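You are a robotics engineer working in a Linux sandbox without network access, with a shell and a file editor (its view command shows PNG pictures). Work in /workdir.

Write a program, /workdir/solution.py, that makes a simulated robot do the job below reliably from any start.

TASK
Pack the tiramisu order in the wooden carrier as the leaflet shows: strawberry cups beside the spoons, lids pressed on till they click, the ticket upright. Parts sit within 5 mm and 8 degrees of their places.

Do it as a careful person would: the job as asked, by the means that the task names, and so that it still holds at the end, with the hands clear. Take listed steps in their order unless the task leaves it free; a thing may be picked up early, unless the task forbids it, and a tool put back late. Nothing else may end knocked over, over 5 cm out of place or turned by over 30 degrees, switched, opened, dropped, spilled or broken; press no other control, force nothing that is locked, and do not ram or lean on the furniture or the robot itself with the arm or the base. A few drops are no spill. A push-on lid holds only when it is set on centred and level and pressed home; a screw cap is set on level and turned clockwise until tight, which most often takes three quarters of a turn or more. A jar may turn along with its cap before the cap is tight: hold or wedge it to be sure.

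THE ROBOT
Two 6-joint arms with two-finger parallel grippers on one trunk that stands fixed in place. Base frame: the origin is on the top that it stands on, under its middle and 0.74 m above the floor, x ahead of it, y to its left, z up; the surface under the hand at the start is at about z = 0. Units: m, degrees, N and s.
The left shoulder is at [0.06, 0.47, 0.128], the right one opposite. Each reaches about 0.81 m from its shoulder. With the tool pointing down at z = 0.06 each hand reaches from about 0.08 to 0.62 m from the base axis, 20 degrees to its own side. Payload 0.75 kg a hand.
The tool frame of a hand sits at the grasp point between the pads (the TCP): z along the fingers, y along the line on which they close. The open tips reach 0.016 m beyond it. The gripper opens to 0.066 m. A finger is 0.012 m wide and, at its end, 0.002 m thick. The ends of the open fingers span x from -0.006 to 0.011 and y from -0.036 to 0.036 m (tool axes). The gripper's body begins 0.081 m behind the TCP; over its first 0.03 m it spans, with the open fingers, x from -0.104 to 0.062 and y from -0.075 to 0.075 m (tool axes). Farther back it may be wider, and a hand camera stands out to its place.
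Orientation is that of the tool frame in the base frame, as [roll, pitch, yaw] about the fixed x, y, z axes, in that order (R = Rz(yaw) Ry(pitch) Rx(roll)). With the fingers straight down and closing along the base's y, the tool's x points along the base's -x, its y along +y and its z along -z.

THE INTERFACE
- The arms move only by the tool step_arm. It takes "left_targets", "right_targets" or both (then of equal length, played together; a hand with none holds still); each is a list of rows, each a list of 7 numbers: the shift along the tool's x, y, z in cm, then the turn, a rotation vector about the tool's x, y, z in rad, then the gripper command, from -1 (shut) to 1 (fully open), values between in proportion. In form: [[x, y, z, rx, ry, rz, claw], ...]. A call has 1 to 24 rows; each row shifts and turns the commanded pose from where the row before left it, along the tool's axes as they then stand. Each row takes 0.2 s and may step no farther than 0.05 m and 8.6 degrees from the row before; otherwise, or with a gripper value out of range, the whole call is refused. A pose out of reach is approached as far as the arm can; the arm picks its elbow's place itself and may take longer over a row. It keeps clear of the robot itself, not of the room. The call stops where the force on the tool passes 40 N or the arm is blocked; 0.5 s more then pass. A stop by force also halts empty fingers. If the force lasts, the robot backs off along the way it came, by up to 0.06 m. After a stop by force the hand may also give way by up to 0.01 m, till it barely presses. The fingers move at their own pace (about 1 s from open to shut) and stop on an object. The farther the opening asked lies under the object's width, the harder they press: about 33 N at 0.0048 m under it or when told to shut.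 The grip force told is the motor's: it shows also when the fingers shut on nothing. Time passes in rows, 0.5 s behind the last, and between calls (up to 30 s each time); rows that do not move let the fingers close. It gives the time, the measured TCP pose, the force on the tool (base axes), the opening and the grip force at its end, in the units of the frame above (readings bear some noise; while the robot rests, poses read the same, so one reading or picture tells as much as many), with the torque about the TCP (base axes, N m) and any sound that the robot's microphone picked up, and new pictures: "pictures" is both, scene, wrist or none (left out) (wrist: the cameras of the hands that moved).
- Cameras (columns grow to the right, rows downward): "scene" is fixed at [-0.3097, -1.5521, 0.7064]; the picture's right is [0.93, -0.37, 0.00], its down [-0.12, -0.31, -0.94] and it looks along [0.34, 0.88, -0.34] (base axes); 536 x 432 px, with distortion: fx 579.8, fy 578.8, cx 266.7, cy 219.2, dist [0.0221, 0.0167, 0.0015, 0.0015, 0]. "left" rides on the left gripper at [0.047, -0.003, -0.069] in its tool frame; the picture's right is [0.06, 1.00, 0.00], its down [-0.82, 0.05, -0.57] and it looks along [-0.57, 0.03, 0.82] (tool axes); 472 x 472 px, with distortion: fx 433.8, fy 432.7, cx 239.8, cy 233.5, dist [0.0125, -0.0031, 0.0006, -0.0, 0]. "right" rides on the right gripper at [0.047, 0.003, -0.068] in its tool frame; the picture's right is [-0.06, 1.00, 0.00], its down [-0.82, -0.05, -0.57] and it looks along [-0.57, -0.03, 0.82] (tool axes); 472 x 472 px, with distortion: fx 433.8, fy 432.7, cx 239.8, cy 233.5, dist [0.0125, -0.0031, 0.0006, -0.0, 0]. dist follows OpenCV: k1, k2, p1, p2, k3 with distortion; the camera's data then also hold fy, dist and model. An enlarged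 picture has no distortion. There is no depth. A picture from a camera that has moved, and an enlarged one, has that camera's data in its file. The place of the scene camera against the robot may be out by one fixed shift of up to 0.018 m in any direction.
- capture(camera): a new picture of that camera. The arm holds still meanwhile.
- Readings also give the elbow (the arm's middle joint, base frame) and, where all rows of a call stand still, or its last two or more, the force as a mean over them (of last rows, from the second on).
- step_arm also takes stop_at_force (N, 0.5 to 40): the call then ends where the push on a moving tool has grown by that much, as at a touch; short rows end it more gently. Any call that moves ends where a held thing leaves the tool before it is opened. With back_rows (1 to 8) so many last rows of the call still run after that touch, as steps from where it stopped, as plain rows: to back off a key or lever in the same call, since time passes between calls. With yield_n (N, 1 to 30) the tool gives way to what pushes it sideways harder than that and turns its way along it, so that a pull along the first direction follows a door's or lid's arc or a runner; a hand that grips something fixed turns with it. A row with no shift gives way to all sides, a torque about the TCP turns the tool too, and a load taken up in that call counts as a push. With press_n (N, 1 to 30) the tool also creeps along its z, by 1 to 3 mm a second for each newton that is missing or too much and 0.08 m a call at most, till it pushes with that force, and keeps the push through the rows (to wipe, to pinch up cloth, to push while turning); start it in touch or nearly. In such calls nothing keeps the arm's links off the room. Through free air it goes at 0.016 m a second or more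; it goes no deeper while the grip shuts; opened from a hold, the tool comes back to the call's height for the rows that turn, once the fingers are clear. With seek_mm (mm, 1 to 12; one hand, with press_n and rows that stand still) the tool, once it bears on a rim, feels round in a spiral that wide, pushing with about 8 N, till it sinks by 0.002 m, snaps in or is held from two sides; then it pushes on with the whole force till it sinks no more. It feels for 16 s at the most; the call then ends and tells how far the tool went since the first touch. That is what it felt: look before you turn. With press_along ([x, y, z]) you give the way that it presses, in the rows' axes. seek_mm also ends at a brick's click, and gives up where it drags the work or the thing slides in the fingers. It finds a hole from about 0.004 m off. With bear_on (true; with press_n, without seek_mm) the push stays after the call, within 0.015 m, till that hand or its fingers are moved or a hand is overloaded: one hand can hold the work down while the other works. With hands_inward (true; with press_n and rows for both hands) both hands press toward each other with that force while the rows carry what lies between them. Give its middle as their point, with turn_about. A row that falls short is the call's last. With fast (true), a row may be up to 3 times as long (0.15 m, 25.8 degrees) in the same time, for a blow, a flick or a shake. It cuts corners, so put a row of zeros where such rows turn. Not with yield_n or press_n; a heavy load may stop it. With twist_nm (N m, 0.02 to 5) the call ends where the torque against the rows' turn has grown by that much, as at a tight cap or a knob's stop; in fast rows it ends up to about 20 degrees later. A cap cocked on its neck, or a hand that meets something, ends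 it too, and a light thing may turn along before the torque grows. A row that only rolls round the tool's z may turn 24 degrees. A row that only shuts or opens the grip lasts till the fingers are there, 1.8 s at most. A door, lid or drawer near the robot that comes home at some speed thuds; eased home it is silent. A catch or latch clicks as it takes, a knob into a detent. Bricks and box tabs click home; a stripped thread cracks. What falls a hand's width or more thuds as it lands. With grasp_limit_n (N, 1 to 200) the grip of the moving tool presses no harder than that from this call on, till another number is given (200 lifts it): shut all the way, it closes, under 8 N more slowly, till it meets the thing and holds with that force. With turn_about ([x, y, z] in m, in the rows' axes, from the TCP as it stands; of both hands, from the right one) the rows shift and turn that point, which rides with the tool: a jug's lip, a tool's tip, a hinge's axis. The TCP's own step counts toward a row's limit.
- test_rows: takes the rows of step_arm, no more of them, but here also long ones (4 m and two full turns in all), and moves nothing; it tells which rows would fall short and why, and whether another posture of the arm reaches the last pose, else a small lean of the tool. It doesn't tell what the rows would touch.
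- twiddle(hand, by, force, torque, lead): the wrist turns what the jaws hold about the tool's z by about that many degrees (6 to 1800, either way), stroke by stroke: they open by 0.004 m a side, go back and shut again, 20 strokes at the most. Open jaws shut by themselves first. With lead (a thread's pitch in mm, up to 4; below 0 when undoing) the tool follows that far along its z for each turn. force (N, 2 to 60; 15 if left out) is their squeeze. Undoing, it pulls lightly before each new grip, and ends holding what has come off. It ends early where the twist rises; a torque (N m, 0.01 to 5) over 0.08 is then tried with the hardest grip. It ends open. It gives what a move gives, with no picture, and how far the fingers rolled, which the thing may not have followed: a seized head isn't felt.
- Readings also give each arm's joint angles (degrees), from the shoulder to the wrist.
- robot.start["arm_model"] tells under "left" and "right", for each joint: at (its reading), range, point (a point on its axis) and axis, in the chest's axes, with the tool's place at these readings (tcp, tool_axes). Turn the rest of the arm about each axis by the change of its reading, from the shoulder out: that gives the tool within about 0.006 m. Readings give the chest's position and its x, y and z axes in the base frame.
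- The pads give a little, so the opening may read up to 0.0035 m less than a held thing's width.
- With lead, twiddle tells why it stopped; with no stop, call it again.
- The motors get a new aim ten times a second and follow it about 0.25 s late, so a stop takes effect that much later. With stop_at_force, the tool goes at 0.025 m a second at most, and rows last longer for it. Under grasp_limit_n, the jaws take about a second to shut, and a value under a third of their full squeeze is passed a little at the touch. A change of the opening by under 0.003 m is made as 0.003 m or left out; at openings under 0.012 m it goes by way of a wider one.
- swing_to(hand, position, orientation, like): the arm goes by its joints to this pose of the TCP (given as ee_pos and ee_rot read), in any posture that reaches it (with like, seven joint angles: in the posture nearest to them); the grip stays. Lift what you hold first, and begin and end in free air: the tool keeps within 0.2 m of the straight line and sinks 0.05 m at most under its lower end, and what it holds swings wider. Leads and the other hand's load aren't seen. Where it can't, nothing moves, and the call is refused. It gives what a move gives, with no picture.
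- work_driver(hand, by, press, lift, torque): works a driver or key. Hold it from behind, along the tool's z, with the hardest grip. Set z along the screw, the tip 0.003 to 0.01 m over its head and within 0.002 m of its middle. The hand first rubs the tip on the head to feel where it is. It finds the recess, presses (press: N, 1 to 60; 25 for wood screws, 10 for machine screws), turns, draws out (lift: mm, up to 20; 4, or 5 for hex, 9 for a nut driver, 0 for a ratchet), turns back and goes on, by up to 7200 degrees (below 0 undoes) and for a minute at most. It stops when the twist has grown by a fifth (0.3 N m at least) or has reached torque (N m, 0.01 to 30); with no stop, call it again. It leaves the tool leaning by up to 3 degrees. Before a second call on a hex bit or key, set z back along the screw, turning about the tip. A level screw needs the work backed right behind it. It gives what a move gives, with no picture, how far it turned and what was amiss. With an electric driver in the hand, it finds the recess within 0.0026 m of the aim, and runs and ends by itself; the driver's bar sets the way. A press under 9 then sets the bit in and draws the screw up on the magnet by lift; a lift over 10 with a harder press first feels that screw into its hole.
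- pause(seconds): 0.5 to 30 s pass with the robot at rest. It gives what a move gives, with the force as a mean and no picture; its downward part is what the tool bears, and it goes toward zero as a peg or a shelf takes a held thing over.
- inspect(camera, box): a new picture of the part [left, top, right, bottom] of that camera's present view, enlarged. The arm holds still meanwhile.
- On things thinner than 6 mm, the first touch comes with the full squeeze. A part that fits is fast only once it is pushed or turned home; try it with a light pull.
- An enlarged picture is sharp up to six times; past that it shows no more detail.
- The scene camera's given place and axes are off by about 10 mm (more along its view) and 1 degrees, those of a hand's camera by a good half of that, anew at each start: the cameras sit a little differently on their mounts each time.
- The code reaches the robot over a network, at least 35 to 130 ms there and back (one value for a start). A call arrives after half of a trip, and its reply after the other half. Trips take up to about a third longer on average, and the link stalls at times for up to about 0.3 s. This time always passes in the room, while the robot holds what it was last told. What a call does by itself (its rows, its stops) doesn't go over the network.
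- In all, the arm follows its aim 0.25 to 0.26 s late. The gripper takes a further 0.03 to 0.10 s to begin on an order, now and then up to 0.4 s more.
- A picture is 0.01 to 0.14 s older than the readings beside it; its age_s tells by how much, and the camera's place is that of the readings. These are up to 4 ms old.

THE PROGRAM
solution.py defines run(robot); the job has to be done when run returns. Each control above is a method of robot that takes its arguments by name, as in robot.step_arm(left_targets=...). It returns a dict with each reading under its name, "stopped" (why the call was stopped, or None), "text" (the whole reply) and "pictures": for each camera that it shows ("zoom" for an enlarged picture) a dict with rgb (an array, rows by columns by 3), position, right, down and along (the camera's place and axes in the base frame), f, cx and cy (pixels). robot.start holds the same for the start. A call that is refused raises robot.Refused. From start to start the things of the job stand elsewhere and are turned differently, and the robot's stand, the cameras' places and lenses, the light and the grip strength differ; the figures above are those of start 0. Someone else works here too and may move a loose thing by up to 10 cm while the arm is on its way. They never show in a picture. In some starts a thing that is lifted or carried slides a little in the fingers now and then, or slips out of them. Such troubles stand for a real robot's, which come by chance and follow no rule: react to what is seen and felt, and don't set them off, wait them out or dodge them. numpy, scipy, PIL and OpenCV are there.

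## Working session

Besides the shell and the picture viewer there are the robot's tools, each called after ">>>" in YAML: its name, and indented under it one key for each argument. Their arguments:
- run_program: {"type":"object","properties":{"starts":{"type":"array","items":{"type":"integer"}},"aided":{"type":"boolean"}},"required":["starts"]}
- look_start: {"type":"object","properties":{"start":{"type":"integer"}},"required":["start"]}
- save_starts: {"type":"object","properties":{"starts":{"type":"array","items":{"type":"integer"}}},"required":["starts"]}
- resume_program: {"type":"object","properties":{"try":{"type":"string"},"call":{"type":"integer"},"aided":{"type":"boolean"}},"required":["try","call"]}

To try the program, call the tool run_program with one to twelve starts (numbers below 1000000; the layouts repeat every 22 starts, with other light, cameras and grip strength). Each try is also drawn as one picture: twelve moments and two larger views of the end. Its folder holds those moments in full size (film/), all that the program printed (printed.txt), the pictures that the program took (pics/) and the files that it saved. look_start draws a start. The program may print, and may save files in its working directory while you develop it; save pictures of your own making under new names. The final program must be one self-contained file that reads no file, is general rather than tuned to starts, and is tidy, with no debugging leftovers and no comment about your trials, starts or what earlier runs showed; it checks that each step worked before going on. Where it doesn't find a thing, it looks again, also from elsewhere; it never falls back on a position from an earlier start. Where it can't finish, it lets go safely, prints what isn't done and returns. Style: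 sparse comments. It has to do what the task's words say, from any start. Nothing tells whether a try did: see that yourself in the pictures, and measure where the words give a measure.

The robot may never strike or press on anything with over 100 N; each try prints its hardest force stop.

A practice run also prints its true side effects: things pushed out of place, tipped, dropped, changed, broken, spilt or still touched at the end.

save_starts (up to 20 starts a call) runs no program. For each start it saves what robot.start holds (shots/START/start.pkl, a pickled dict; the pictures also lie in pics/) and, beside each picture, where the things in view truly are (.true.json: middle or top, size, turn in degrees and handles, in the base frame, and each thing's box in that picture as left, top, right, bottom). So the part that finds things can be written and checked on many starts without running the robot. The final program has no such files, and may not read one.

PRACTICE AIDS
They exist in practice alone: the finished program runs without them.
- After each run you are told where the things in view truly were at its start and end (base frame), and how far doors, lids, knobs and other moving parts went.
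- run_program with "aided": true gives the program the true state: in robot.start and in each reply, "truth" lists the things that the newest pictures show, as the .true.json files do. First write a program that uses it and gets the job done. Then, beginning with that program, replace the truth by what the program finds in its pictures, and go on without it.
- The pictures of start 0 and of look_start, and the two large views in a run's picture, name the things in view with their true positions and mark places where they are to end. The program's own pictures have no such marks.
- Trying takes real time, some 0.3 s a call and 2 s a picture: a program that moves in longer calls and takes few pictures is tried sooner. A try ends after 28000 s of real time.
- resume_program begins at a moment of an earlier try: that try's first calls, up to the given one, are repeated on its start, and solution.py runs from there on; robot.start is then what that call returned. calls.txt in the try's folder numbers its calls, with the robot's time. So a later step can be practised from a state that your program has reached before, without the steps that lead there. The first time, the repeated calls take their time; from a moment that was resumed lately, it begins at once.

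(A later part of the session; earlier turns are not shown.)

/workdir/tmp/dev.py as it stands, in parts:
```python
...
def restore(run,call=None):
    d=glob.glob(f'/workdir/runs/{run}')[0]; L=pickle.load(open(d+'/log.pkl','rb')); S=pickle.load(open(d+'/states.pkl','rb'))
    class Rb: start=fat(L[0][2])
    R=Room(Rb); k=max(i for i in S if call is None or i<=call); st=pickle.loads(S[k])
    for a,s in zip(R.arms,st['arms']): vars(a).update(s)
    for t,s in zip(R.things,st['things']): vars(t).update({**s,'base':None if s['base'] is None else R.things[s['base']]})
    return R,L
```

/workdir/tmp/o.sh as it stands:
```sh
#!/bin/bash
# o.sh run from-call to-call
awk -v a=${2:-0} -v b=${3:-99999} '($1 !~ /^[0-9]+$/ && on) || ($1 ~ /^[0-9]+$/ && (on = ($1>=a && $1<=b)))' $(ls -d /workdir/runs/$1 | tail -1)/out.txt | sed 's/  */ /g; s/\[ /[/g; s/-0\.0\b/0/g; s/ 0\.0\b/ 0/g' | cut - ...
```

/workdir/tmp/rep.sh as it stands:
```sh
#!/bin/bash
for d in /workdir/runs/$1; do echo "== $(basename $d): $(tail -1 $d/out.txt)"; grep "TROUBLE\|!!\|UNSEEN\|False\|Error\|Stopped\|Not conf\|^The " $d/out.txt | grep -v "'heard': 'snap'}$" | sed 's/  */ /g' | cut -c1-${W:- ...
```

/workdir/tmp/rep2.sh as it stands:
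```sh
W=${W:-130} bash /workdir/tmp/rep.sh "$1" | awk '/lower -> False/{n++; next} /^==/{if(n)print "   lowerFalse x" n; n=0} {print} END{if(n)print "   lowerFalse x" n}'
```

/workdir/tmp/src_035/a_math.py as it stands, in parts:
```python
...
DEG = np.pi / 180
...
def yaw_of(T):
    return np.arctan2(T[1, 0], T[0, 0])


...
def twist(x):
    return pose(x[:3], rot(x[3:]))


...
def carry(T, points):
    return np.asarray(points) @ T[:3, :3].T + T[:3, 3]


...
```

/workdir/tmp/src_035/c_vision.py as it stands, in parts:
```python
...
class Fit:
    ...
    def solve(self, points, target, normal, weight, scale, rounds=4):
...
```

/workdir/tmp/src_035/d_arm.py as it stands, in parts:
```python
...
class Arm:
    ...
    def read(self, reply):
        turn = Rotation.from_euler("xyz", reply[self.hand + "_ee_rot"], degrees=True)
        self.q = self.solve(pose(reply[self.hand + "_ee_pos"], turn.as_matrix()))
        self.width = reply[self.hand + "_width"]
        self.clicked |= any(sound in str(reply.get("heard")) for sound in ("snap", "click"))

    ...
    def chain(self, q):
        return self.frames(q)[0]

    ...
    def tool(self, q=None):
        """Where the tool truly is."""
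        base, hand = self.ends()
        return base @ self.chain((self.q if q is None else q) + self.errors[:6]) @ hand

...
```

>>> run_program:
  starts: [78,79,80,81,82,83,84,85,86,87]

```text
start 78: the program ran to its end; ended at 225 s after 132 calls; force stops 1, the hardest at 40 N; side effects: none; picture: runs/036_start78/film.png
truly, at the start (base frame, m): wooden dessert carrier middle [0.308, 0.069, 0.02], turned -98.0 degrees; ice pack middle [0.393, 0.576, 0.012], turned 10.0 degrees; card pot holder middle [0.291, 0.362, 0.029], turned -95.0 degrees; coffee tiramisu cup middle [0.11, -0.005, 0.03], turned 3.0 degrees; coffee tiramisu cup middle [0.476, -0.049, 0.03], turned -150.0 degrees; strawberry tiramisu cup middle [0.273, -0.267, 0.03], turned 6.0 degrees; wooden dessert spoon middle [0.503, 0.465, 0.053], turned -90.0 degrees; wooden dessert spoon middle [0.503, 0.425, 0.053], turned -90.0 degrees; wooden dessert spoon middle [0.497, 0.385, 0.053], turned -90.0 degrees; wooden dessert spoon middle [0.503, 0.345, 0.053], turned -90.0 degrees; order ticket middle [0.502, 0.265, 0.049], turned -90.0 degrees; domed lid middle [0.198, -0.424, 0.008], turned -161.0 degrees; domed lid middle [0.407, -0.374, 0.008], turned -81.0 degrees; domed lid middle [0.435, -0.183, 0.008], turned -82.0 degrees; domed lid middle [0.499, -0.292, 0.008], turned -82.0 degrees; leaflet middle [0.639, -0.02, 0.133], turned -90.0 degrees
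truly, at the end (base frame, m): wooden dessert carrier middle [0.308, 0.069, 0.02], turned -98.0 degrees; ice pack middle [0.388, 0.381, 0.021], turned -5.0 degrees; card pot holder middle [0.291, 0.363, 0.029], turned -95.0 degrees; coffee tiramisu cup middle [0.11, -0.005, 0.03], turned 3.0 degrees; strawberry tiramisu cup middle [0.236, -0.111, 0.03], turned -73.0 degrees; coffee tiramisu cup middle [0.476, -0.049, 0.03], turned -150.0 degrees; strawberry tiramisu cup middle [0.273, -0.267, 0.03], turned 6.0 degrees; wooden dessert spoon middle [0.495, 0.468, 0.052], turned -90.0 degrees; wooden dessert spoon middle [0.504, 0.426, 0.053], turned -90.0 degrees; wooden dessert spoon middle [0.497, 0.385, 0.053], turned -90.0 degrees; wooden dessert spoon middle [0.503, 0.345, 0.053], turned -90.0 degrees; order ticket middle [0.502, 0.265, 0.049], turned -90.0 degrees; domed lid middle [0.198, -0.424, 0.008], turned -161.0 degrees; domed lid middle [0.407, -0.374, 0.008], turned -81.0 degrees; domed lid middle [0.435, -0.183, 0.008], turned -82.0 degrees; domed lid middle [0.499, -0.292, 0.008], turned -82.0 degrees
Stopped, as the ice pack isn't found. Not packed: ice pack, pot holder, strawberry cup, strawberry cup, coffee cup, coffee cup, lid, lid, lid, lid, spoon, spoon, spoon, spoon, ticket.

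start 79: the program ran to its end; ended at 1096 s after 829 calls; force stops 0; side effects: none; picture: runs/036_start79/film.png
truly, at the start (base frame, m): wooden dessert carrier middle [0.395, 0.071, 0.02], turned -74.0 degrees; ice pack middle [0.318, 0.546, 0.012], turned -143.0 degrees; card pot holder middle [0.257, 0.345, 0.029], turned 64.0 degrees; coffee tiramisu cup middle [0.155, -0.049, 0.03], turned 12.0 degrees; strawberry tiramisu cup middle [0.268, -0.137, 0.03], turned -47.0 degrees; coffee tiramisu cup middle [0.366, -0.158, 0.03], turned -10.0 degrees; strawberry tiramisu cup middle [0.298, -0.233, 0.03], turned -86.0 degrees; wooden dessert spoon middle [0.502, 0.465, 0.053], turned -90.0 degrees; wooden dessert spoon middle [0.502, 0.425, 0.053], turned -90.0 degrees; wooden dessert spoon middle [0.497, 0.385, 0.053], turned -90.0 degrees; wooden dessert spoon middle [0.502, 0.345, 0.053], turned -90.0 degrees; order ticket middle [0.501, 0.265, 0.049], turned -90.0 degrees; domed lid middle [0.13, -0.335, 0.008], turned 103.0 degrees; domed lid middle [0.326, -0.367, 0.008], turned 117.0 degrees; domed lid middle [0.463, -0.169, 0.008], turned -76.0 degrees; domed lid middle [0.488, -0.306, 0.008], turned 78.0 degrees
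truly, at the end (base frame, m): wooden dessert carrier middle [0.396, 0.072, 0.02], turned -74.0 degrees; ice pack middle [0.385, 0.08, 0.017], turned 106.0 degrees; card pot holder middle [0.387, 0.08, 0.06], turned 106.0 degrees; coffee tiramisu cup middle [0.421, 0.134, 0.035], turned 87.0 degrees; strawberry tiramisu cup middle [0.446, 0.052, 0.035], turned 15.0 degrees; coffee tiramisu cup middle [0.329, 0.107, 0.035], turned -40.0 degrees; strawberry tiramisu cup middle [0.353, 0.029, 0.035], turned -70.0 degrees; wooden dessert spoon middle [0.4, -0.032, 0.055], turned -74.0 degrees; wooden dessert spoon middle [0.437, -0.02, 0.055], turned -74.0 degrees; order ticket middle [0.485, 0.107, 0.063], turned -74.0 degrees; domed lid middle [0.329, 0.107, 0.066], turned -60.0 degrees; domed lid middle [0.421, 0.134, 0.066], turned 73.0 degrees; domed lid middle [0.446, 0.052, 0.066], turned -135.0 degrees; domed lid middle [0.353, 0.029, 0.066], turned 124.0 degrees; bread tray middle [0.255, -0.81, 0.015], turned -90.0 degrees

start 80: the program ran to its end; ended at 1104 s after 787 calls; force stops 0; side effects: none; picture: runs/036_start80/film.png
truly, at the start (base frame, m): wooden dessert carrier middle [0.369, 0.067, 0.02], turned -94.0 degrees; ice pack middle [0.2, 0.587, 0.012], turned -66.0 degrees; card pot holder middle [0.314, 0.359, 0.029], turned 30.0 degrees; coffee tiramisu cup middle [0.201, -0.055, 0.03], turned 109.0 degrees; strawberry tiramisu cup middle [0.129, -0.186, 0.03], turned -99.0 degrees; coffee tiramisu cup middle [0.388, -0.126, 0.03], turned -2.0 degrees; strawberry tiramisu cup middle [0.204, -0.227, 0.03], turned -86.0 degrees; wooden dessert spoon middle [0.502, 0.465, 0.053], turned -90.0 degrees; wooden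 dessert spoon middle [0.502, 0.425, 0.053], turned -90.0 degrees; wooden dessert spoon middle [0.497, 0.385, 0.053], turned -90.0 degrees; wooden dessert spoon middle [0.502, 0.345, 0.053], turned -90.0 degrees; order ticket middle [0.501, 0.265, 0.049], turned -90.0 degrees; domed lid middle [0.195, -0.386, 0.008], turned -170.0 degrees; domed lid middle [0.388, -0.363, 0.008], turned -94.0 degrees; domed lid middle [0.46, -0.115, 0.008], turned -87.0 degrees; domed lid middle [0.414, -0.213, 0.008], turned 13.0 degrees
truly, at the end (base frame, m): wooden dessert carrier middle [0.37, 0.067, 0.02], turned -94.0 degrees; ice pack middle [0.364, 0.078, 0.017], turned 86.0 degrees; card pot holder middle [0.363, 0.079, 0.06], turned -94.0 degrees; coffee tiramisu cup middle [0.414, 0.116, 0.035], turned 149.0 degrees; strawberry tiramisu cup middle [0.408, 0.034, 0.035], turned -88.0 degrees; coffee tiramisu cup middle [0.319, 0.126, 0.035], turned -35.0 degrees; strawberry tiramisu cup middle [0.311, 0.039, 0.035], turned -112.0 degrees; wooden dessert spoon middle [0.338, -0.03, 0.055], turned -94.0 degrees; wooden dessert spoon middle [0.293, -0.028, 0.055], turned -94.0 degrees; wooden dessert spoon middle [0.416, -0.036, 0.055], turned -94.0 degrees; wooden dessert spoon middle [0.377, -0.033, 0.055], turned -94.0 degrees; order ticket middle [0.467, 0.07, 0.063], turned -94.0 degrees; domed lid middle [0.319, 0.126, 0.066], turned 6.0 degrees; domed lid middle [0.414, 0.116, 0.066], turned -128.0 degrees; domed lid middle [0.408, 0.034, 0.066], turned -123.0 degrees; domed lid middle [0.311, 0.039, 0.066], turned 24.0 degrees

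start 81: the program ran to its end; ended at 1098 s after 788 calls; force stops 0; side effects: none; picture: runs/036_start81/film.png
truly, at the start (base frame, m): wooden dessert carrier middle [0.377, 0.056, 0.02], turned 79.0 degrees; ice pack middle [0.415, 0.505, 0.012], turned 118.0 degrees; card pot holder middle [0.305, 0.306, 0.029], turned -97.0 degrees; coffee tiramisu cup middle [0.203, -0.064, 0.03], turned -59.0 degrees; strawberry tiramisu cup middle [0.184, -0.16, 0.03], turned -98.0 degrees; coffee tiramisu cup middle [0.334, -0.136, 0.03], turned -26.0 degrees; strawberry tiramisu cup middle [0.341, -0.237, 0.03], turned 51.0 degrees; wooden dessert spoon middle [0.502, 0.465, 0.053], turned -90.0 degrees; wooden dessert spoon middle [0.502, 0.425, 0.053], turned -90.0 degrees; wooden dessert spoon middle [0.497, 0.385, 0.053], turned -90.0 degrees; wooden dessert spoon middle [0.502, 0.345, 0.053], turned -90.0 degrees; order ticket middle [0.501, 0.265, 0.049], turned -90.0 degrees; domed lid middle [0.173, -0.31, 0.008], turned 5.0 degrees; domed lid middle [0.391, -0.391, 0.008], turned 150.0 degrees; domed lid middle [0.455, -0.132, 0.008], turned 76.0 degrees; domed lid middle [0.461, -0.256, 0.008], turned -62.0 degrees
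truly, at the end (base frame, m): wooden dessert carrier middle [0.377, 0.057, 0.02], turned 79.0 degrees; ice pack middle [0.382, 0.046, 0.017], turned -100.0 degrees; card pot holder middle [0.383, 0.046, 0.06], turned -101.0 degrees; coffee tiramisu cup middle [0.326, 0.014, 0.035], turned -130.0 degrees; strawberry tiramisu cup middle [0.439, 0.079, 0.035], turned -20.0 degrees; strawberry tiramisu cup middle [0.345, 0.098, 0.035], turned -7.0 degrees; wooden dessert spoon middle [0.342, 0.166, 0.055], turned -100.0 degrees; wooden dessert spoon middle [0.385, 0.157, 0.055], turned -101.0 degrees; wooden dessert spoon middle [0.424, 0.149, 0.055], turned -100.0 degrees; wooden dessert spoon middle [0.464, 0.142, 0.055], turned -101.0 degrees; order ticket middle [0.28, 0.064, 0.063], turned 80.0 degrees; domed lid middle [0.422, -0.004, 0.066], turned -140.0 degrees; domed lid middle [0.326, 0.014, 0.066], turned -176.0 degrees; domed lid middle [0.345, 0.098, 0.066], turned 65.0 degrees; domed lid middle [0.439, 0.079, 0.066], turned -117.0 degrees; bread tray middle [0.255, -0.81, 0.015], turned -90.0 degrees

start 82: the program ran to its end; ended at 1116 s after 799 calls; force stops 0; side effects: none; picture: runs/036_start82/film.png
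truly, at the start (base frame, m): wooden dessert carrier middle [0.306, 0.12, 0.02], turned -81.0 degrees; ice pack middle [0.25, 0.564, 0.012], turned 126.0 degrees; card pot holder middle [0.29, 0.369, 0.029], turned -166.0 degrees; coffee tiramisu cup middle [0.141, -0.01, 0.03], turned 167.0 degrees; strawberry tiramisu cup middle [0.055, -0.123, 0.03], turned 65.0 degrees; coffee tiramisu cup middle [0.302, -0.097, 0.03], turned 9.0 degrees; strawberry tiramisu cup middle [0.164, -0.218, 0.03], turned 68.0 degrees; wooden dessert spoon middle [0.452, 0.465, 0.053], turned -90.0 degrees; wooden dessert spoon middle [0.452, 0.425, 0.053], turned -90.0 degrees; wooden dessert spoon middle [0.447, 0.385, 0.053], turned -90.0 degrees; wooden dessert spoon middle [0.452, 0.345, 0.053], turned -90.0 degrees; order ticket middle [0.451, 0.265, 0.049], turned -90.0 degrees; domed lid middle [0.035, -0.271, 0.008], turned 99.0 degrees; domed lid middle [0.305, -0.266, 0.008], turned 82.0 degrees; domed lid middle [0.421, -0.197, 0.008], turned -13.0 degrees; domed lid middle [0.423, -0.306, 0.008], turned 115.0 degrees
truly, at the end (base frame, m): wooden dessert carrier middle [0.306, 0.12, 0.02], turned -81.0 degrees; card pot holder middle [0.297, 0.13, 0.06], turned 99.0 degrees; strawberry tiramisu cup middle [0.352, 0.097, 0.035], turned -150.0 degrees; coffee tiramisu cup middle [0.244, 0.165, 0.035], turned 18.0 degrees; strawberry tiramisu cup middle [0.258, 0.082, 0.035], turned 47.0 degrees; wooden dessert spoon middle [0.372, 0.029, 0.055], turned -81.0 degrees; wooden dessert spoon middle [0.336, 0.024, 0.055], turned -81.0 degrees; wooden dessert spoon middle [0.297, 0.017, 0.055], turned -81.0 degrees; wooden dessert spoon middle [0.256, 0.012, 0.055],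 turned -81.0 degrees; order ticket middle [0.399, 0.145, 0.063], turned -81.0 degrees; domed lid middle [0.352, 0.097, 0.066], turned -78.0 degrees; domed lid middle [0.244, 0.165, 0.066], turned 77.0 degrees; domed lid middle [0.336, 0.179, 0.066], turned -63.0 degrees; domed lid middle [0.258, 0.082, 0.066], turned 153.0 degrees

start 83: the program ran to its end; ended at 1140 s after 880 calls; force stops 0; side effects: none; picture: runs/036_start83/film.png
truly, at the start (base frame, m): wooden dessert carrier middle [0.411, -0.024, 0.02], turned -94.0 degrees; ice pack middle [0.255, 0.421, 0.012], turned 89.0 degrees; card pot holder middle [0.227, 0.228, 0.029], turned -176.0 degrees; coffee tiramisu cup middle [0.224, -0.178, 0.03], turned 129.0 degrees; strawberry tiramisu cup middle [0.242, -0.302, 0.03], turned 100.0 degrees; coffee tiramisu cup middle [0.362, -0.227, 0.03], turned 48.0 degrees; strawberry tiramisu cup middle [0.338, -0.334, 0.03], turned 41.0 degrees; wooden dessert spoon middle [0.502, 0.365, 0.053], turned -90.0 degrees; wooden dessert spoon middle [0.502, 0.325, 0.053], turned -90.0 degrees; wooden dessert spoon middle [0.497, 0.285, 0.053], turned -90.0 degrees; wooden dessert spoon middle [0.503, 0.245, 0.053], turned -90.0 degrees; order ticket middle [0.502, 0.165, 0.049], turned -90.0 degrees; domed lid middle [0.155, -0.271, 0.008], turned -99.0 degrees; domed lid middle [0.209, -0.432, 0.008], turned -71.0 degrees; domed lid middle [0.449, -0.216, 0.008], turned -107.0 degrees; domed lid middle [0.434, -0.369, 0.008], turned -124.0 degrees
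truly, at the end (base frame, m): wooden dessert carrier middle [0.411, -0.025, 0.02], turned -94.0 degrees; card pot holder middle [0.404, -0.014, 0.06], turned 86.0 degrees; coffee tiramisu cup middle [0.36, 0.03, 0.035], turned 94.0 degrees; strawberry tiramisu cup middle [0.449, -0.058, 0.035], turned 67.0 degrees; coffee tiramisu cup middle [0.454, 0.024, 0.035], turned 43.0 degrees; strawberry tiramisu cup middle [0.353, -0.052, 0.035], turned 35.0 degrees; wooden dessert spoon middle [0.338, -0.121, 0.055], turned -93.0 degrees; wooden dessert spoon middle [0.378, -0.124, 0.055], turned -94.0 degrees; wooden dessert spoon middle [0.419, -0.126, 0.055], turned 86.0 degrees; wooden dessert spoon middle [0.458, -0.129, 0.055], turned -94.0 degrees; order ticket middle [0.507, -0.022, 0.063], turned -94.0 degrees; domed lid middle [0.454, 0.024, 0.066], turned 151.0 degrees; domed lid middle [0.36, 0.03, 0.066], turned 90.0 degrees; domed lid middle [0.353, -0.052, 0.066], turned -96.0 degrees; domed lid middle [0.449, -0.058, 0.066], turned -113.0 degrees

start 84: the program ran to its end; ended at 1066 s after 811 calls; force stops 0; side effects: none; picture: runs/036_start84/film.png
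truly, at the start (base frame, m): wooden dessert carrier middle [0.313, -0.028, 0.02], turned -88.0 degrees; ice pack middle [0.299, 0.442, 0.012], turned -137.0 degrees; card pot holder middle [0.152, 0.224, 0.029], turned -21.0 degrees; coffee tiramisu cup middle [0.243, -0.256, 0.03], turned 180.0 degrees; strawberry tiramisu cup middle [0.093, -0.324, 0.03], turned 66.0 degrees; coffee tiramisu cup middle [0.356, -0.21, 0.03], turned 179.0 degrees; strawberry tiramisu cup middle [0.34, -0.283, 0.03], turned 15.0 degrees; wooden dessert spoon middle [0.503, 0.365, 0.053], turned -90.0 degrees; wooden dessert spoon middle [0.503, 0.325, 0.053], turned -90.0 degrees; wooden dessert spoon middle [0.497, 0.285, 0.053], turned -90.0 degrees; wooden dessert spoon middle [0.503, 0.245, 0.053], turned -90.0 degrees; order ticket middle [0.502, 0.165, 0.049], turned -90.0 degrees; domed lid middle [0.236, -0.452, 0.008], turned -157.0 degrees; domed lid middle [0.435, -0.506, 0.008], turned 39.0 degrees; domed lid middle [0.458, -0.249, 0.008], turned -89.0 degrees; domed lid middle [0.411, -0.378, 0.008], turned 59.0 degrees
truly, at the end (base frame, m): wooden dessert carrier middle [0.313, -0.029, 0.02], turned -88.0 degrees; card pot holder middle [0.304, -0.02, 0.06], turned -88.0 degrees; coffee tiramisu cup middle [0.352, 0.024, 0.035], turned 167.0 degrees; strawberry tiramisu cup middle [0.257, -0.063, 0.035], turned 23.0 degrees; coffee tiramisu cup middle [0.254, 0.021, 0.035], turned 151.0 degrees; strawberry tiramisu cup middle [0.355, -0.059, 0.035], turned 3.0 degrees; wooden dessert spoon middle [0.251, -0.13, 0.055], turned -88.0 degrees; order ticket middle [0.409, -0.016, 0.063], turned -88.0 degrees; domed lid middle [0.254, 0.021, 0.066], turned -106.0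 degrees; domed lid middle [0.352, 0.024, 0.066], turned 88.0 degrees; domed lid middle [0.257, -0.063, 0.066], turned -161.0 degrees; domed lid middle [0.355, -0.059, 0.066], turned 74.0 degrees

start 85: the program ran to its end; ended at 1142 s after 809 calls; force stops 0; side effects: none; picture: runs/036_start85/film.png
truly, at the start (base frame, m): wooden dessert carrier middle [0.335, 0.094, 0.02], turned -117.0 degrees; ice pack middle [0.293, 0.548, 0.012], turned -177.0 degrees; card pot holder middle [0.259, 0.366, 0.029], turned 170.0 degrees; coffee tiramisu cup middle [0.149, -0.147, 0.03], turned -90.0 degrees; strawberry tiramisu cup middle [0.204, -0.294, 0.03], turned -164.0 degrees; coffee tiramisu cup middle [0.264, -0.107, 0.03], turned -36.0 degrees; strawberry tiramisu cup middle [0.295, -0.215, 0.03], turned 21.0 degrees; wooden dessert spoon middle [0.502, 0.465, 0.053], turned -90.0 degrees; wooden dessert spoon middle [0.502, 0.425, 0.053], turned -90.0 degrees; wooden dessert spoon middle [0.497, 0.385, 0.053], turned -90.0 degrees; wooden dessert spoon middle [0.502, 0.345, 0.053], turned -90.0 degrees; order ticket middle [0.501, 0.265, 0.049], turned -90.0 degrees; domed lid middle [0.198, -0.433, 0.008], turned -91.0 degrees; domed lid middle [0.422, -0.415, 0.008], turned 5.0 degrees; domed lid middle [0.474, -0.147, 0.008], turned 50.0 degrees; domed lid middle [0.567, -0.292, 0.008], turned -51.0 degrees
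truly, at the end (base frame, m): wooden dessert carrier middle [0.335, 0.094, 0.02], turned -117.0 degrees; ice pack middle [0.334, 0.106, 0.017], turned 63.0 degrees; card pot holder middle [0.333, 0.107, 0.06], turned 62.0 degrees; coffee tiramisu cup middle [0.311, 0.167, 0.035], turned -38.0 degrees; strawberry tiramisu cup middle [0.357, 0.048, 0.035], turned -116.0 degrees; coffee tiramisu cup middle [0.394, 0.122, 0.035], turned 13.0 degrees; strawberry tiramisu cup middle [0.272, 0.093, 0.035], turned 25.0 degrees; wooden dessert spoon middle [0.338, -0.02, 0.055], turned -117.0 degrees; wooden dessert spoon middle [0.303, -0.001, 0.055], turned -117.0 degrees; wooden dessert spoon middle [0.267, 0.017, 0.055], turned -117.0 degrees; order ticket middle [0.422, 0.06, 0.062], turned -117.0 degrees; domed lid middle [0.394, 0.122, 0.066], turned 155.0 degrees; domed lid middle [0.311, 0.167, 0.066], turned 83.0 degrees; domed lid middle [0.272, 0.093, 0.066], turned 29.0 degrees; domed lid middle [0.357, 0.048, 0.066], turned 29.0 degrees; bread tray middle [0.255, -0.81, 0.015], turned -90.0 degrees

start 86: the program ran to its end; ended at 1026 s after 771 calls; force stops 0; side effects: none; picture: runs/036_start86/film.png
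truly, at the start (base frame, m): wooden dessert carrier middle [0.26, -0.026, 0.02], turned -93.0 degrees; ice pack middle [0.262, 0.482, 0.012], turned -151.0 degrees; card pot holder middle [0.262, 0.243, 0.029], turned -116.0 degrees; coffee tiramisu cup middle [0.043, -0.136, 0.03], turned -123.0 degrees; coffee tiramisu cup middle [0.312, -0.194, 0.03], turned -12.0 degrees; strawberry tiramisu cup middle [0.19, -0.201, 0.03], turned 121.0 degrees; wooden dessert spoon middle [0.452, 0.415, 0.053], turned -90.0 degrees; wooden dessert spoon middle [0.452, 0.375, 0.053], turned -90.0 degrees; wooden dessert spoon middle [0.447, 0.335, 0.053], turned -90.0 degrees; wooden dessert spoon middle [0.453, 0.295, 0.053], turned -90.0 degrees; order ticket middle [0.452, 0.215, 0.049], turned -90.0 degrees; domed lid middle [0.274, -0.341, 0.008], turned -175.0 degrees; domed lid middle [0.38, -0.454, 0.008], turned 85.0 degrees; domed lid middle [0.401, -0.243, 0.008], turned -128.0 degrees; domed lid middle [0.49, -0.372, 0.008], turned -79.0 degrees; leaflet middle [0.568, -0.067, 0.133], turned -86.0 degrees
truly, at the end (base frame, m): wooden dessert carrier middle [0.26, -0.026, 0.02], turned -93.0 degrees; ice pack middle [0.253, -0.016, 0.017], turned 88.0 degrees; card pot holder middle [0.252, -0.015, 0.06], turned -93.0 degrees; strawberry tiramisu cup middle [0.204, -0.055, 0.035], turned -90.0 degrees; strawberry tiramisu cup middle [0.297, -0.059, 0.035], turned 74.0 degrees; wooden dessert spoon middle [0.19, -0.124, 0.055], turned -93.0 degrees; wooden dessert spoon middle [0.23, -0.124, 0.055], turned -93.0 degrees; wooden dessert spoon middle [0.271, -0.126, 0.055], turned -93.0 degrees; wooden dessert spoon middle [0.31, -0.129, 0.055], turned -93.0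 degrees; order ticket middle [0.357, -0.021, 0.063], turned -93.0 degrees; domed lid middle [0.204, -0.055, 0.066], turned -163.0 degrees; domed lid middle [0.302, 0.024, 0.066], turned 128.0 degrees; domed lid middle [0.207, 0.028, 0.066], turned -146.0 degrees; domed lid middle [0.297, -0.059, 0.066], turned -67.0 degrees

start 87: the program ran to its end; ended at 1156 s after 813 calls; force stops 0; side effects: none; picture: runs/036_start87/film.png
truly, at the start (base frame, m): wooden dessert carrier middle [0.312, 0.084, 0.02], turned -97.0 degrees; ice pack middle [0.395, 0.571, 0.012], turned 103.0 degrees; card pot holder middle [0.296, 0.334, 0.029], turned -80.0 degrees; coffee tiramisu cup middle [0.201, -0.091, 0.03], turned -168.0 degrees; strawberry tiramisu cup middle [0.116, -0.112, 0.03], turned 80.0 degrees; coffee tiramisu cup middle [0.364, -0.118, 0.03], turned 170.0 degrees; strawberry tiramisu cup middle [0.233, -0.166, 0.03], turned -6.0 degrees; wooden dessert spoon middle [0.503, 0.465, 0.053], turned -90.0 degrees; wooden dessert spoon middle [0.503, 0.425, 0.053], turned -90.0 degrees; wooden dessert spoon middle [0.497, 0.385, 0.053], turned -90.0 degrees; wooden dessert spoon middle [0.503, 0.345, 0.053], turned -90.0 degrees; order ticket middle [0.502, 0.265, 0.049], turned -90.0 degrees; domed lid middle [0.11, -0.291, 0.008], turned 53.0 degrees; domed lid middle [0.366, -0.305, 0.008], turned 140.0 degrees; domed lid middle [0.465, -0.096, 0.008], turned -46.0 degrees; domed lid middle [0.425, -0.215, 0.008], turned -85.0 degrees
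truly, at the end (base frame, m): wooden dessert carrier middle [0.312, 0.084, 0.02], turned -97.0 degrees; card pot holder middle [0.306, 0.095, 0.06], turned -97.0 degrees; coffee tiramisu cup middle [0.36, 0.13, 0.035], turned -119.0 degrees; strawberry tiramisu cup middle [0.348, 0.05, 0.035], turned 149.0 degrees; coffee tiramisu cup middle [0.265, 0.142, 0.035], turned -152.0 degrees; strawberry tiramisu cup middle [0.253, 0.06, 0.035], turned -25.0 degrees; wooden dessert spoon middle [0.35, -0.022, 0.055], turned -97.0 degrees; wooden dessert spoon middle [0.316, -0.016, 0.055], turned -97.0 degrees; wooden dessert spoon middle [0.275, -0.011, 0.055], turned -97.0 degrees; wooden dessert spoon middle [0.232, -0.007, 0.055], turned -97.0 degrees; order ticket middle [0.407, 0.083, 0.063], turned -97.0 degrees; domed lid middle [0.265, 0.142, 0.066], turned -147.0 degrees; domed lid middle [0.253, 0.06, 0.066], turned 153.0 degrees; domed lid middle [0.348, 0.05, 0.066], turned 24.0 degrees; domed lid middle [0.36, 0.13, 0.066], turned -151.0 degrees; bread tray middle [0.255, -0.81, 0.015], turned -90.0 degrees
```

```bash
cd /workdir && bash tmp/rep2.sh '036_*' | head -80; W=220 bash tmp/o.sh 036_start78 0 200 | head -80
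```

```text
== 036_start78:  132   225 end, real 290 s
 67 125 !! step_arm stopped in row 12 (left hand): the force on the tool passed its limit at 40 N (the readings are from after the
 68 127 !! step_arm stopped in row 5 (left hand): the held thing left the tool; the commanded pose is now the measured one {}
 68 127 place TROUBLE the ice pack slipped out of the fingers
 132 225 search -> False
 132 225 pack TROUBLE the ice pack isn't found
Stopped, as the ice pack isn't found. Not packed: ice pack, pot holder, strawberry cup, strawberry cup, coffee cup, coffee cup, li
== 036_start79:  829  1096 end, real 1479 s
   lowerFalse x1
== 036_start80:  787  1104 end, real 1429 s
== 036_start81:  788  1098 end, real 1370 s
 51 104 pick TROUBLE the ice pack isn't where it was
== 036_start82:  799  1116 end, real 1454 s
   lowerFalse x1
== 036_start83:  880  1140 end, real 1501 s
   lowerFalse x1
== 036_start84:  811  1066 end, real 1400 s
 391 534 pick TROUBLE the lid isn't where it was
   lowerFalse x1
== 036_start85:  809  1142 end, real 1428 s
 388 566 pick TROUBLE the lid isn't where it was
 461 667 pick TROUBLE the fingers missed the lid
== 036_start86:  771  1026 end, real 1341 s
   lowerFalse x1
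== 036_start87:  813  1156 end, real 1498 s
   lowerFalse x2
 0 0 survey 
 48 96 carrier [0.3 0.1] -98.18725965808181 []
 48 96 pack ice pack 
 48 96 search ice pack
 50 104 fit#182 l ice pa OK 1.00/1.00 96 [-0.7 0.7 1.6 -0.1 0.1 0] 
 50 104 search -> True
 50 104 pick left ice pack tilt 0 w36
 52 107 fit#183 l ice pa OK 0.74/0.74 48 [0.7 3.5 2.3 0.1 0 -0.1] 
 63 118 descend gate 14: 23.8/2.2 21.4/0.3 19.4/1.7 17.0/0.9 14.7/0.5 12.8/0.5 10.4/0.6 7.6/0.7 4.7/0.3 0.3/0.1 [0 0.1 -0.1]
 64 120 shut 35.5 F 18.9
 66 122 fit#184 l ice pa OK 0.70/0.70 38 [0.8 0 -0.9 0 -0.1 0.1] 
 66 122 fit#185 l ice pa OK 0.70/0.70 38 [1.7 0 -0.9 0 0 0.2] 
 67 125 !! step_arm stopped in row 12 (left hand): the force on the tool passed its limit at 40 N (the readings are from after the stop); the commanded pose is now the measured one {}
 68 127 !! step_arm stopped in row 5 (left hand): the held thing left the tool; the commanded pose is now the measured one {}
 68 127 place TROUBLE the ice pack slipped out of the fingers
 68 127 recover 
 71 132 search carrier
 74 137 fit#186 l carrie OK 1.00/1.00 452 [-0.8 -0.1 0.4 0.1 0.2 0] 
 74 137 search -> True
 74 137 search ice pack
 76 142 fit#187 l ice pa BAD 0.05/0.08 5 [0.0 -1.2 -0.1 -0.1 0 0.1] 
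 76 142 fit#188 l ice pa BAD 0.46/0.46 44 [-3.7 3.4 0.1 0 0 -1.6] 
 76 142 fit#189 l ice pa BAD 0.35/0.35 24 [5.8 5.4 -0.1 0 0 -1.7] 
 76 142 fit#190 l ice pa BAD 0.31/0.31 24 [-3.6 5.1 0 0 0 -1.6] 
 76 142 fit#191 l ice pa BAD 0.00/0.00 0 [0.1 0.1 0 0 0 0] 
 78 144 fit#192 l ice pa BAD 0.05/0.08 5 [0.0 -1.2 -0.1 -0.1 0 0.1] 
 78 144 fit#193 l ice pa BAD 0.06/0.07 5 [-0.2 -0.8 -0.4 -0.1 0.1 -0.2] 
 78 144 fit#194 l ice pa BAD 0.47/0.47 45 [9.5 3.4 0 0 0 -1.6] 
 78 144 fit#195 l ice pa BAD 0.43/0.43 32 [-0.8 4.4 0.1 0 0 -1.5] 
 78 144 fit#196 l ice pa BAD 0.24/0.26 18 [-1.9 2.4 0.1 0 0 -1.3] 
 78 144 fit#197 l ice pa BAD 0.32/0.32 25 [-2.0 1.4 0 0 0 -1.6] 
 78 144 fit#198 l ice pa BAD 0.42/0.42 22 [3.0 -3.1 -0.2 0 0 -1.0] 
 78 144 fit#199 l ice pa BAD 0.33/0.36 22 [5.6 -4.5 -0.1 0 0 -1.3] 
 78 144 fit#200 l ice pa BAD 0.00/0.00 0 [0 0 0 0 0 0] 
 78 144 fit#201 l ice pa BAD 0.00/0.00 0 [0.0 -0.5 0 0 0 -0.1] 
 80 148 fit#202 l ice pa BAD 0.05/0.08 5 [0.0 -1.2 -0.1 -0.1 0 0.1] 
 80 148 fit#203 l ice pa BAD 0.06/0.07 5 [-0.2 -0.8 -0.4 -0.1 0.1 -0.2] 
 80 148 fit#204 l ice pa BAD 0.03/0.12 2 [0.0 0.5 0 0 0 0.3] 
 80 148 fit#205 l ice pa BAD 0.47/0.47 45 [9.5 3.4 0 0 0 -1.6] 
 80 148 fit#206 l ice pa BAD 0.43/0.43 32 [-0.8 4.4 0.1 0 0 -1.5] 
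 80 148 fit#207 l ice pa BAD 0.26/0.26 18 [0.2 -3.5 0 0 0 -0.9] 
 80 148 fit#208 l ice pa BAD 0.24/0.26 18 [-1.9 2.4 0.1 0 0 -1.3] 
 80 148 fit#209 l ice pa BAD 0.32/0.32 25 [-2.0 1.4 0 0 0 -1.6] 
 80 148 fit#210 l ice pa BAD 0.42/0.42 22 [3.0 -3.1 -0.2 0 0 -1.0] 
 80 148 fit#211 l ice pa BAD 0.33/0.36 22 [5.6 -4.5 -0.1 0 0 -1.3] 
 80 148 fit#212 l ice pa BAD 0.03/0.03 1 [1.1 -1.4 -0.1 0 0 -0.3] 
 82 151 fit#213 l ice pa BAD 0.05/0.08 5 [0.0 -1.2 -0.1 -0.1 0 0.1] 
 82 151 fit#214 l ice pa BAD 0.06/0.07 5 [-0.2 -0.8 -0.4 -0.1 0.1 -0.2] 
 82 151 fit#215 l ice pa BAD 0.03/0.03 2 [0.0 -0.1 0.1 0 0 -0.1] 
 82 151 fit#216 l ice pa BAD 0.47/0.47 45 [9.5 3.4 0 0 0 -1.6] 
 82 151 fit#217 l ice pa BAD 0.34/0.34 24 [-6.2 -6.8 0.3 0 0 2.0] 
 82 151 fit#218 l ice pa BAD 0.43/0.43 32 [-0.8 4.4 0.1 0 0 -1.5] 
 82 151 fit#219 l ice pa BAD 0.42/0.42 22 [3.0 -3.1 -0.2 0 0 -1.0] 
 82 151 fit#220 l ice pa BAD 0.33/0.36 22 [5.6 -4.5 -0.1 0 0 -1.3] 
 82 151 fit#221 l ice pa BAD 0.53/0.71 18 [5.4 -6.3 -0.2 0 0 -2.0] 
 82 151 fit#222 l ice pa BAD 0.24/0.26 18 [-2.2 6.4 0.1 0 0 -1.3] 
 82 151 fit#223 l ice pa BAD 0.32/0.32 25 [-2.0 5.4 0 0 0 -1.6] 
 84 154 fit#224 l ice pa BAD 0.05/0.08 5 [0.0 -1.2 -0.1 -0.1 0 0.1] 
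 84 154 fit#225 l ice pa BAD 0.06/0.07 5 [-0.2 -0.8 -0.4 -0.1 0.1 -0.2] 
 84 154 fit#226 l ice pa BAD 0.03/0.03 2 [0.0 -0.1 0.1 0 0 -0.1] 
 84 154 fit#227 l ice pa BAD 0.46/0.46 44 [0 7.7 0.1 0 0 -1.6] 
 84 154 fit#228 l ice pa BAD 0.24/0.25 17 [-3.9 -2.7 -0.1 0 0 1.7] 
 84 154 fit#229 l ice pa BAD 0.44/0.44 32 [-0.8 8.4 0.1 0 0 -1.4] 
 84 154 fit#230 l ice pa BAD 0.33/0.39 23 [9.6 2.7 -0.1 0 0 1.9] 
 84 154 fit#231 l ice pa BAD 0.43/0.45 22 [4.5 6.8 -0.2 0 0 2.3] 
 84 154 fit#232 l ice pa BAD 0.36/0.37 24 [5.4 6.2 -0.1 0 0 2.3] 
 84 154 fit#233 l ice pa BAD 0.24/0.26 18 [-2.2 6.4 0.1 0 0 -1.3] 
 84 154 fit#234 l ice pa BAD 0.32/0.32 25 [-2.0 5.4 0 0 0 -1.6] 
 84 154 fit#235 l ice pa BAD 0.44/0.44 19 [0.1 0.7 0 0 0 -2.2] 
 96 173 fit#236 l ice pa BAD 0.05/0.08 5 [0.0 -1.2 -0.1 -0.1 0 0.1] 
 96 173 fit#237 l ice pa BAD 0.06/0.07 5 [-0.2 -0.8 -0.4 -0.1 0.1 -0.2] 
 96 173 fit#238 l ice pa BAD 0.06/0.19 6 [-0.6 0.7 -0.2 0 0.1 0] 
 96 173 fit#239 l ice pa BAD 0.46/0.46 44 [2.0 5.6 0 0 0 -1.6] 
 96 173 fit#240 l ice pa BAD 0.32/0.32 23 [-4.3 -4.8 0.5 0 0.1 1.9] 
 96 173 fit#241 l ice pa BAD 0.42/0.44 33 [-6.2 6.5 0.5 0 0.1 -1.5] 
 96 173 fit#242 l ice pa BAD 0.27/0.28 20 [-5.9 4.5 0.2 0 0 -1.3] 
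 96 173 fit#243 l ice pa BAD 0.28/0.30 24 [-4.3 5.1 0.3 0 0.1 -1.2] 
 96 173 fit#244 l ice pa BAD 0.26/0.30 24 [-2.9 1.6 0.1 0 0 -1.8] 
 96 173 fit#245 l ice pa BAD 0.27/0.27 19 [2.7 -4.1 0 0 0 -1.8] 
 96 173 fit#246 l ice pa BAD 0.33/0.42 22 [3.5 -1.1 -0.3 0 0 -1.1] 
```

View /workdir/runs/036_start78/film.png

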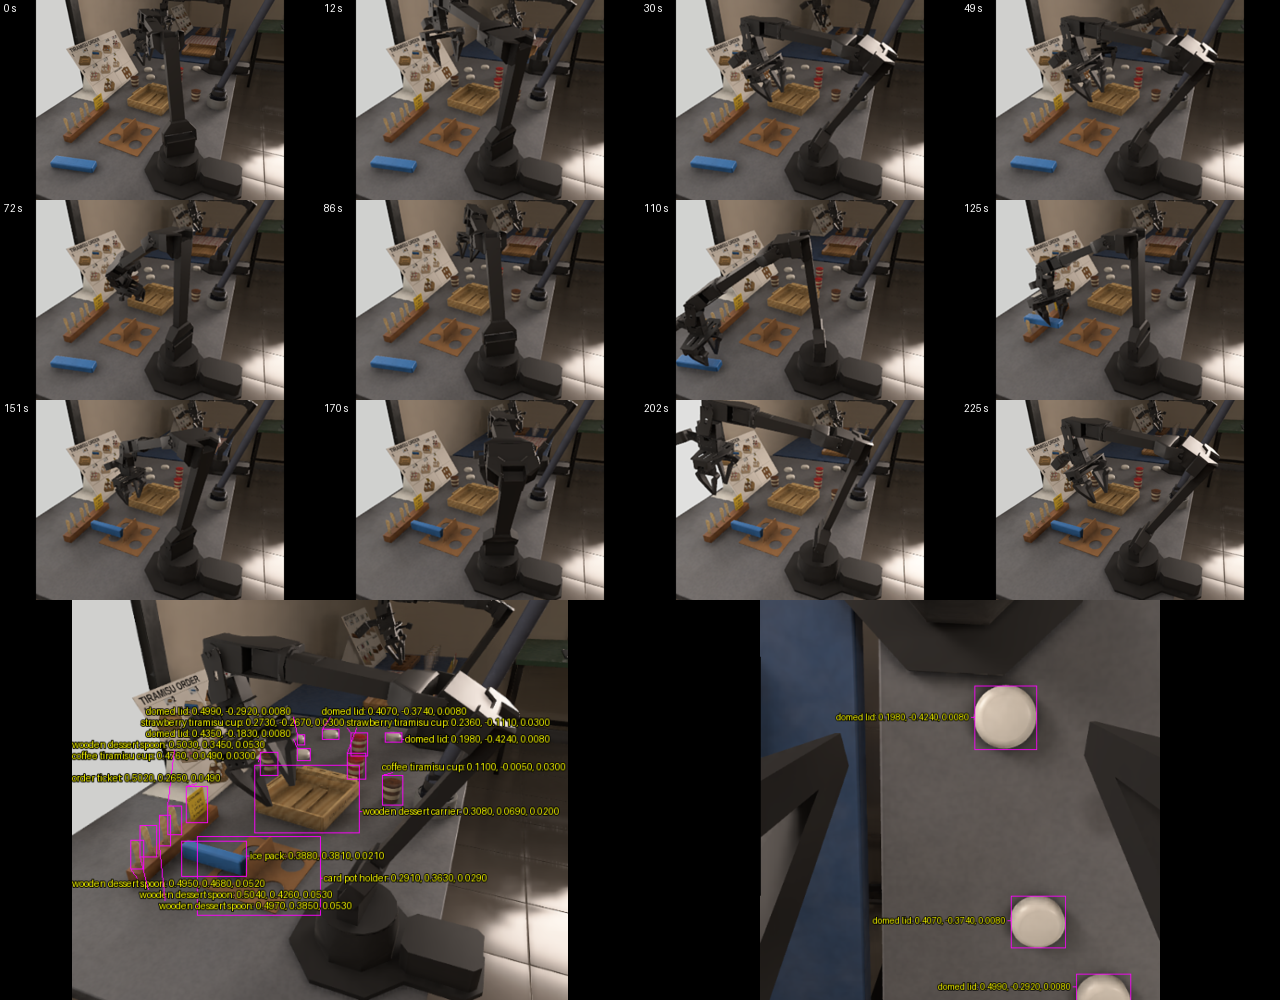

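```bash
cd /workdir && cat > tmp/q1.py <<'E'
exec(open('/workdir/tmp/dev.py').read())
R,L=restore('036_start78',60)
for t in R.things: print(t.kind.name, None if t.T is None else (t.T[:3,3]*1e3, round(yaw_of(t.T)/DEG)))
a=R.left
for i in range(63,70):
    n,k,r=L[i]; a.read(r); T=a.tool(); print(i,n,r['t'],T[:3,3]*1e3,yaw_of(T)/DEG,a.q/DEG,r['left_wrist_force'],r['left_width'],r.get('stopped'))
a.read(L[66][2]); 
# commanded rows
T=a.chain(a.q)
for row in L[67][1]['left_targets']:
    T=T@twist(np.r_[np.array(row[:3])/100,row[3:6]]); Tt=a.tool(a.solve(T)); print(Tt[:3,3]*1e3, round(yaw_of(Tt)/DEG), Tt[:3,2])
print(L[67][2]['text'])
E
OMP_NUM_THREADS=1 python3 tmp/q1.py; ls runs/036_start78/film
```

```text
carrier (array([310.71,  79.25,   0.  ]), -98)
leaflet (array([543., -24.,   0.]), 0)
rack (array([510.49, 348.82,   0.  ]), 0)
ice pack (array([403.53, 576.45,   0.  ]), 10)
pot holder (array([301.65, 361.03,   0.  ]), 84)
strawberry cup (array([ 280.01, -268.34,    0.  ]), 0)
strawberry cup (array([ 243.44, -110.99,    0.  ]), 0)
coffee cup (array([117.74,  -4.29,   0.  ]), 0)
coffee cup (array([485.26, -49.19,   0.  ]), 0)
lid (array([ 204.16, -425.06,    0.  ]), 0)
lid (array([ 413.64, -375.89,    0.  ]), 0)
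lid (array([ 506.13, -294.55,    0.  ]), 0)
lid (array([ 442.6 , -184.39,    0.  ]), 0)
spoon (array([510.45, 343.32,   6.  ]), -90)
spoon (array([510.72, 383.32,   6.  ]), -90)
spoon (array([510.99, 423.32,   6.  ]), -90)
spoon (array([511.26, 463.32,   6.  ]), -90)
ticket (array([509.91, 263.33,   6.  ]), -90)
63 step_arm 118.3 [404.75 580.86  31.1 ] -170.08132074149177 [ 17.83 -67.03 103.89  -0.24  55.29   8.36] [1.4, 1.2, 6.7] 0.052 None
64 step_arm 119.9 [404.24 580.88  29.46] -170.0778121829886 [ 17.89 -66.8  103.93  -0.32  55.22   8.47] [-1.5, -1.6, 5.0] 0.0355 None
65 step_arm 122.0 [404.23 581.01  64.94] -170.15246423456324 [ 17.85 -70.18 100.71  -0.18  62.53   8.42] [0.8, 0.5, -10.4] 0.0355 None
00_0s.png
01_12s.png
02_30s.png
03_49s.png
04_72s.png
05_86s.png
06_110s.png
07_125s.png
08_151s.png
09_170s.png
10_202s.png
11_225s.pngTraceback (most recent call last):
  File "/workdir/tmp/q1.py", line 6, in <module>
    n,k,r=L[i]; a.read(r); T=a.tool(); print(i,n,r['t'],T[:3,3]*1e3,yaw_of(T)/DEG,a.q/DEG,r['left_wrist_force'],r['left_width'],r.get('stopped'))
                ~~~~~~^^^
  File "/workdir/src/d_arm.py", line 45, in read
    turn = Rotation.from_euler("xyz", reply[self.hand + "_ee_rot"], degrees=True)
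                                      ~~~~~^^^^^^^^^^^^^^^^^^^^^^^
KeyError: 'left_ee_rot'
```

```bash
cd /workdir && cat > tmp/q1.py <<'E'
exec(open('/workdir/tmp/dev.py').read())
R,L=restore('036_start78',60)
a=R.left
for i in (65,67,68):
    n,k,r=L[i]; a.read(r); T=a.tool(); print(i,n,r['t'],T[:3,3]*1e3,yaw_of(T)/DEG,a.q/DEG,r['left_wrist_force'],r['left_width'],r.get('stopped'))
a.read(L[65][2]); 
T=a.chain(a.q)
for row in L[67][1]['left_targets']:
    T=T@twist(np.r_[np.array(row[:3])/100,row[3:6]]); Tt=a.tool(a.solve(T)); print(Tt[:3,3]*1e3, round(yaw_of(Tt)/DEG), Tt[:3,2], carry(Tt,[[-.075,0,.03],[.075,0,.03]]).ravel()*1e3)
print(L[67][2]['text'])
E
OMP_NUM_THREADS=1 python3 tmp/q1.py
```

```text
65 step_arm 122.0 [404.23 581.01  64.94] -170.15246423456324 [ 17.85 -70.18 100.71  -0.18  62.53   8.42] [0.8, 0.5, -10.4] 0.0355 None
67 step_arm 125.1 [409.41 428.88  98.33] 156.81695871294448 [ -8.05 -73.81  98.5    2.31  69.81  14.61] [10.2, 0.9, -0.4] 0.0475 stopped in row 12 (left hand): the force on the tool passed its limit at 40 N (the readings are from after the stop); the commanded pose is now the measured one
68 step_arm 127.4 [368.44 390.97 110.88] 145.41965728244838 [-15.43 -81.9  105.85   1.58  68.41  18.88] [-3.6, -0.4, -2.7] 0.0046 stopped in row 5 (left hand): the held thing left the tool; the commanded pose is now the measured one
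[391.39 576.83  68.3 ] -170 [-0.02 -0.01 -1.  ] [464.57 589.5   36.53 316.82 563.85  40.1 ]
[372.28 570.53  79.95] -170 [-0.02 -0.01 -1.  ] [445.41 583.17  48.06 297.66 557.54  51.87]
[358.18 555.87  91.67] -173 [-0.03 -0.01 -1.  ] [431.75 565.39  59.69 283.07 545.94  63.67]
[373.25 532.34  87.96] -179 [-0.04 -0.01 -1.  ] [447.08 532.83  55.21 297.19 531.22  60.76]
[383.88 506.59  88.66] 174 [-0.04 -0.01 -1.  ] [457.31 498.15  56.06 308.28 514.4   61.31]
[392.39 479.52  89.47] 167 [-0.04 -0.01 -1.  ] [464.34 462.25  57.06 318.29 496.12  61.91]
[398.63 451.31  90.4 ] 160 [-0.04 -0.01 -1.  ] [468.06 425.43  58.24 327.07 476.45  62.61]
[402.46 422.14  91.45] 153 [-0.03 -0.01 -1.  ] [468.38 388.03  59.58 334.44 455.46  63.37]
[403.77 392.23  92.64] 146 [-0.03 -0.01 -1.  ] [465.22 350.35  61.09 340.24 433.25  64.24]
[402.46 361.79  93.95] 140 [-0.03 -0.02 -1.  ] [458.55 312.74  62.76 344.31 409.91  65.19]
[398.46 331.06  95.4 ] 133 [-0.03 -0.02 -1.  ] [448.37 275.52  64.6  346.48 385.6   66.26]
[391.7  300.29  96.98] 126 [-0.03 -0.02 -1.  ] [434.71 239.04  66.59 346.62 360.45  67.42]
[382.16 269.71  98.7 ] 119 [-0.03 -0.02 -1.  ] [417.63 203.61  68.74 344.6  334.63  68.7 ]
[369.82 239.59 100.54] 112 [-0.04 -0.02 -1.  ] [397.23 169.57  71.03 340.29 308.34  70.1 ]
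[354.4  209.84 102.54] 106 [-0.04 -0.02 -1.  ] [373.36 136.85  73.59 333.19 281.36  71.55]
[336.49 181.42 104.64] 99 [-0.04 -0.03 -1.  ] [346.69 106.52  76.15 323.97 254.76  73.19]
[315.89 154.23 106.86] 92 [-0.04 -0.03 -1.  ] [317.16  78.48  78.84 312.23 228.35  74.95]
[292.68 128.53 109.19] 85 [-0.04 -0.03 -1.  ] [284.97  52.99  81.63 297.9  202.35  76.83]
[287.71 103.34 110.55] 82 [-0.04 -0.03 -1.  ] [275.39  28.33  83.24 297.5  176.59  77.94]
[300.18  83.71 110.72] 81 [-0.04 -0.03 -1.  ] [287.83   8.69  83.44 310.   156.94  78.07]
[306.4   73.93 110.78] 81 [-0.04 -0.03 -1.  ] [294.03  -1.1   83.53 316.22 147.15  78.12]
[306.4   73.93 110.78] 81 [-0.04 -0.03 -1.  ] [294.03  -1.1   83.53 316.22 147.15  78.12]
t: 125.1
left_ee_pos: [0.3999, 0.4296, 0.0974]
left_ee_rot: [179.1, -4.9, 156.5]
left_wrist_force: [10.2, 0.9, -0.4]
left_moment: [0.06, 0.3, 0.15]
left_width: 0.0475
left_finger_force: 14.6
left_joint angles: [8.0, 4.9, 0.0, 109.8, -2.3, 69.8, -14.6]
left_elbow: [0.144, 0.458, 0.4221]
right_ee_pos: [0.205, -0.4611, 0.2604]
right_ee_rot: [-177.0, -20.5, -175.9]
right_wrist_force: [2.2, 0.2, 1.9]
right_moment: [-0.03, 0.09, -0.03]
right_width: 0.066
right_finger_force: 0.0
right_joint angles: [6.6, -27.1, 0.0, 112.3, -2.4, 115.4, 1.2]
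right_elbow: [-0.023, -0.4799, 0.422]
left joints allow a turn about the tool's z of: [160.0, -190.0]
chest position: [0.0, -0.0, 0.1282]
chest axes: [[1.0, -0.0003, 0.0], [0.0003, 1.0, 0.0], [0.0, 0.0, 1.0]]
stops so far: 1, the hardest at 40 N
stopped in row 12 (left hand): the force on the tool passed its limit at 40 N (the readings are from after the stop); the commanded pose is now the measured one
```

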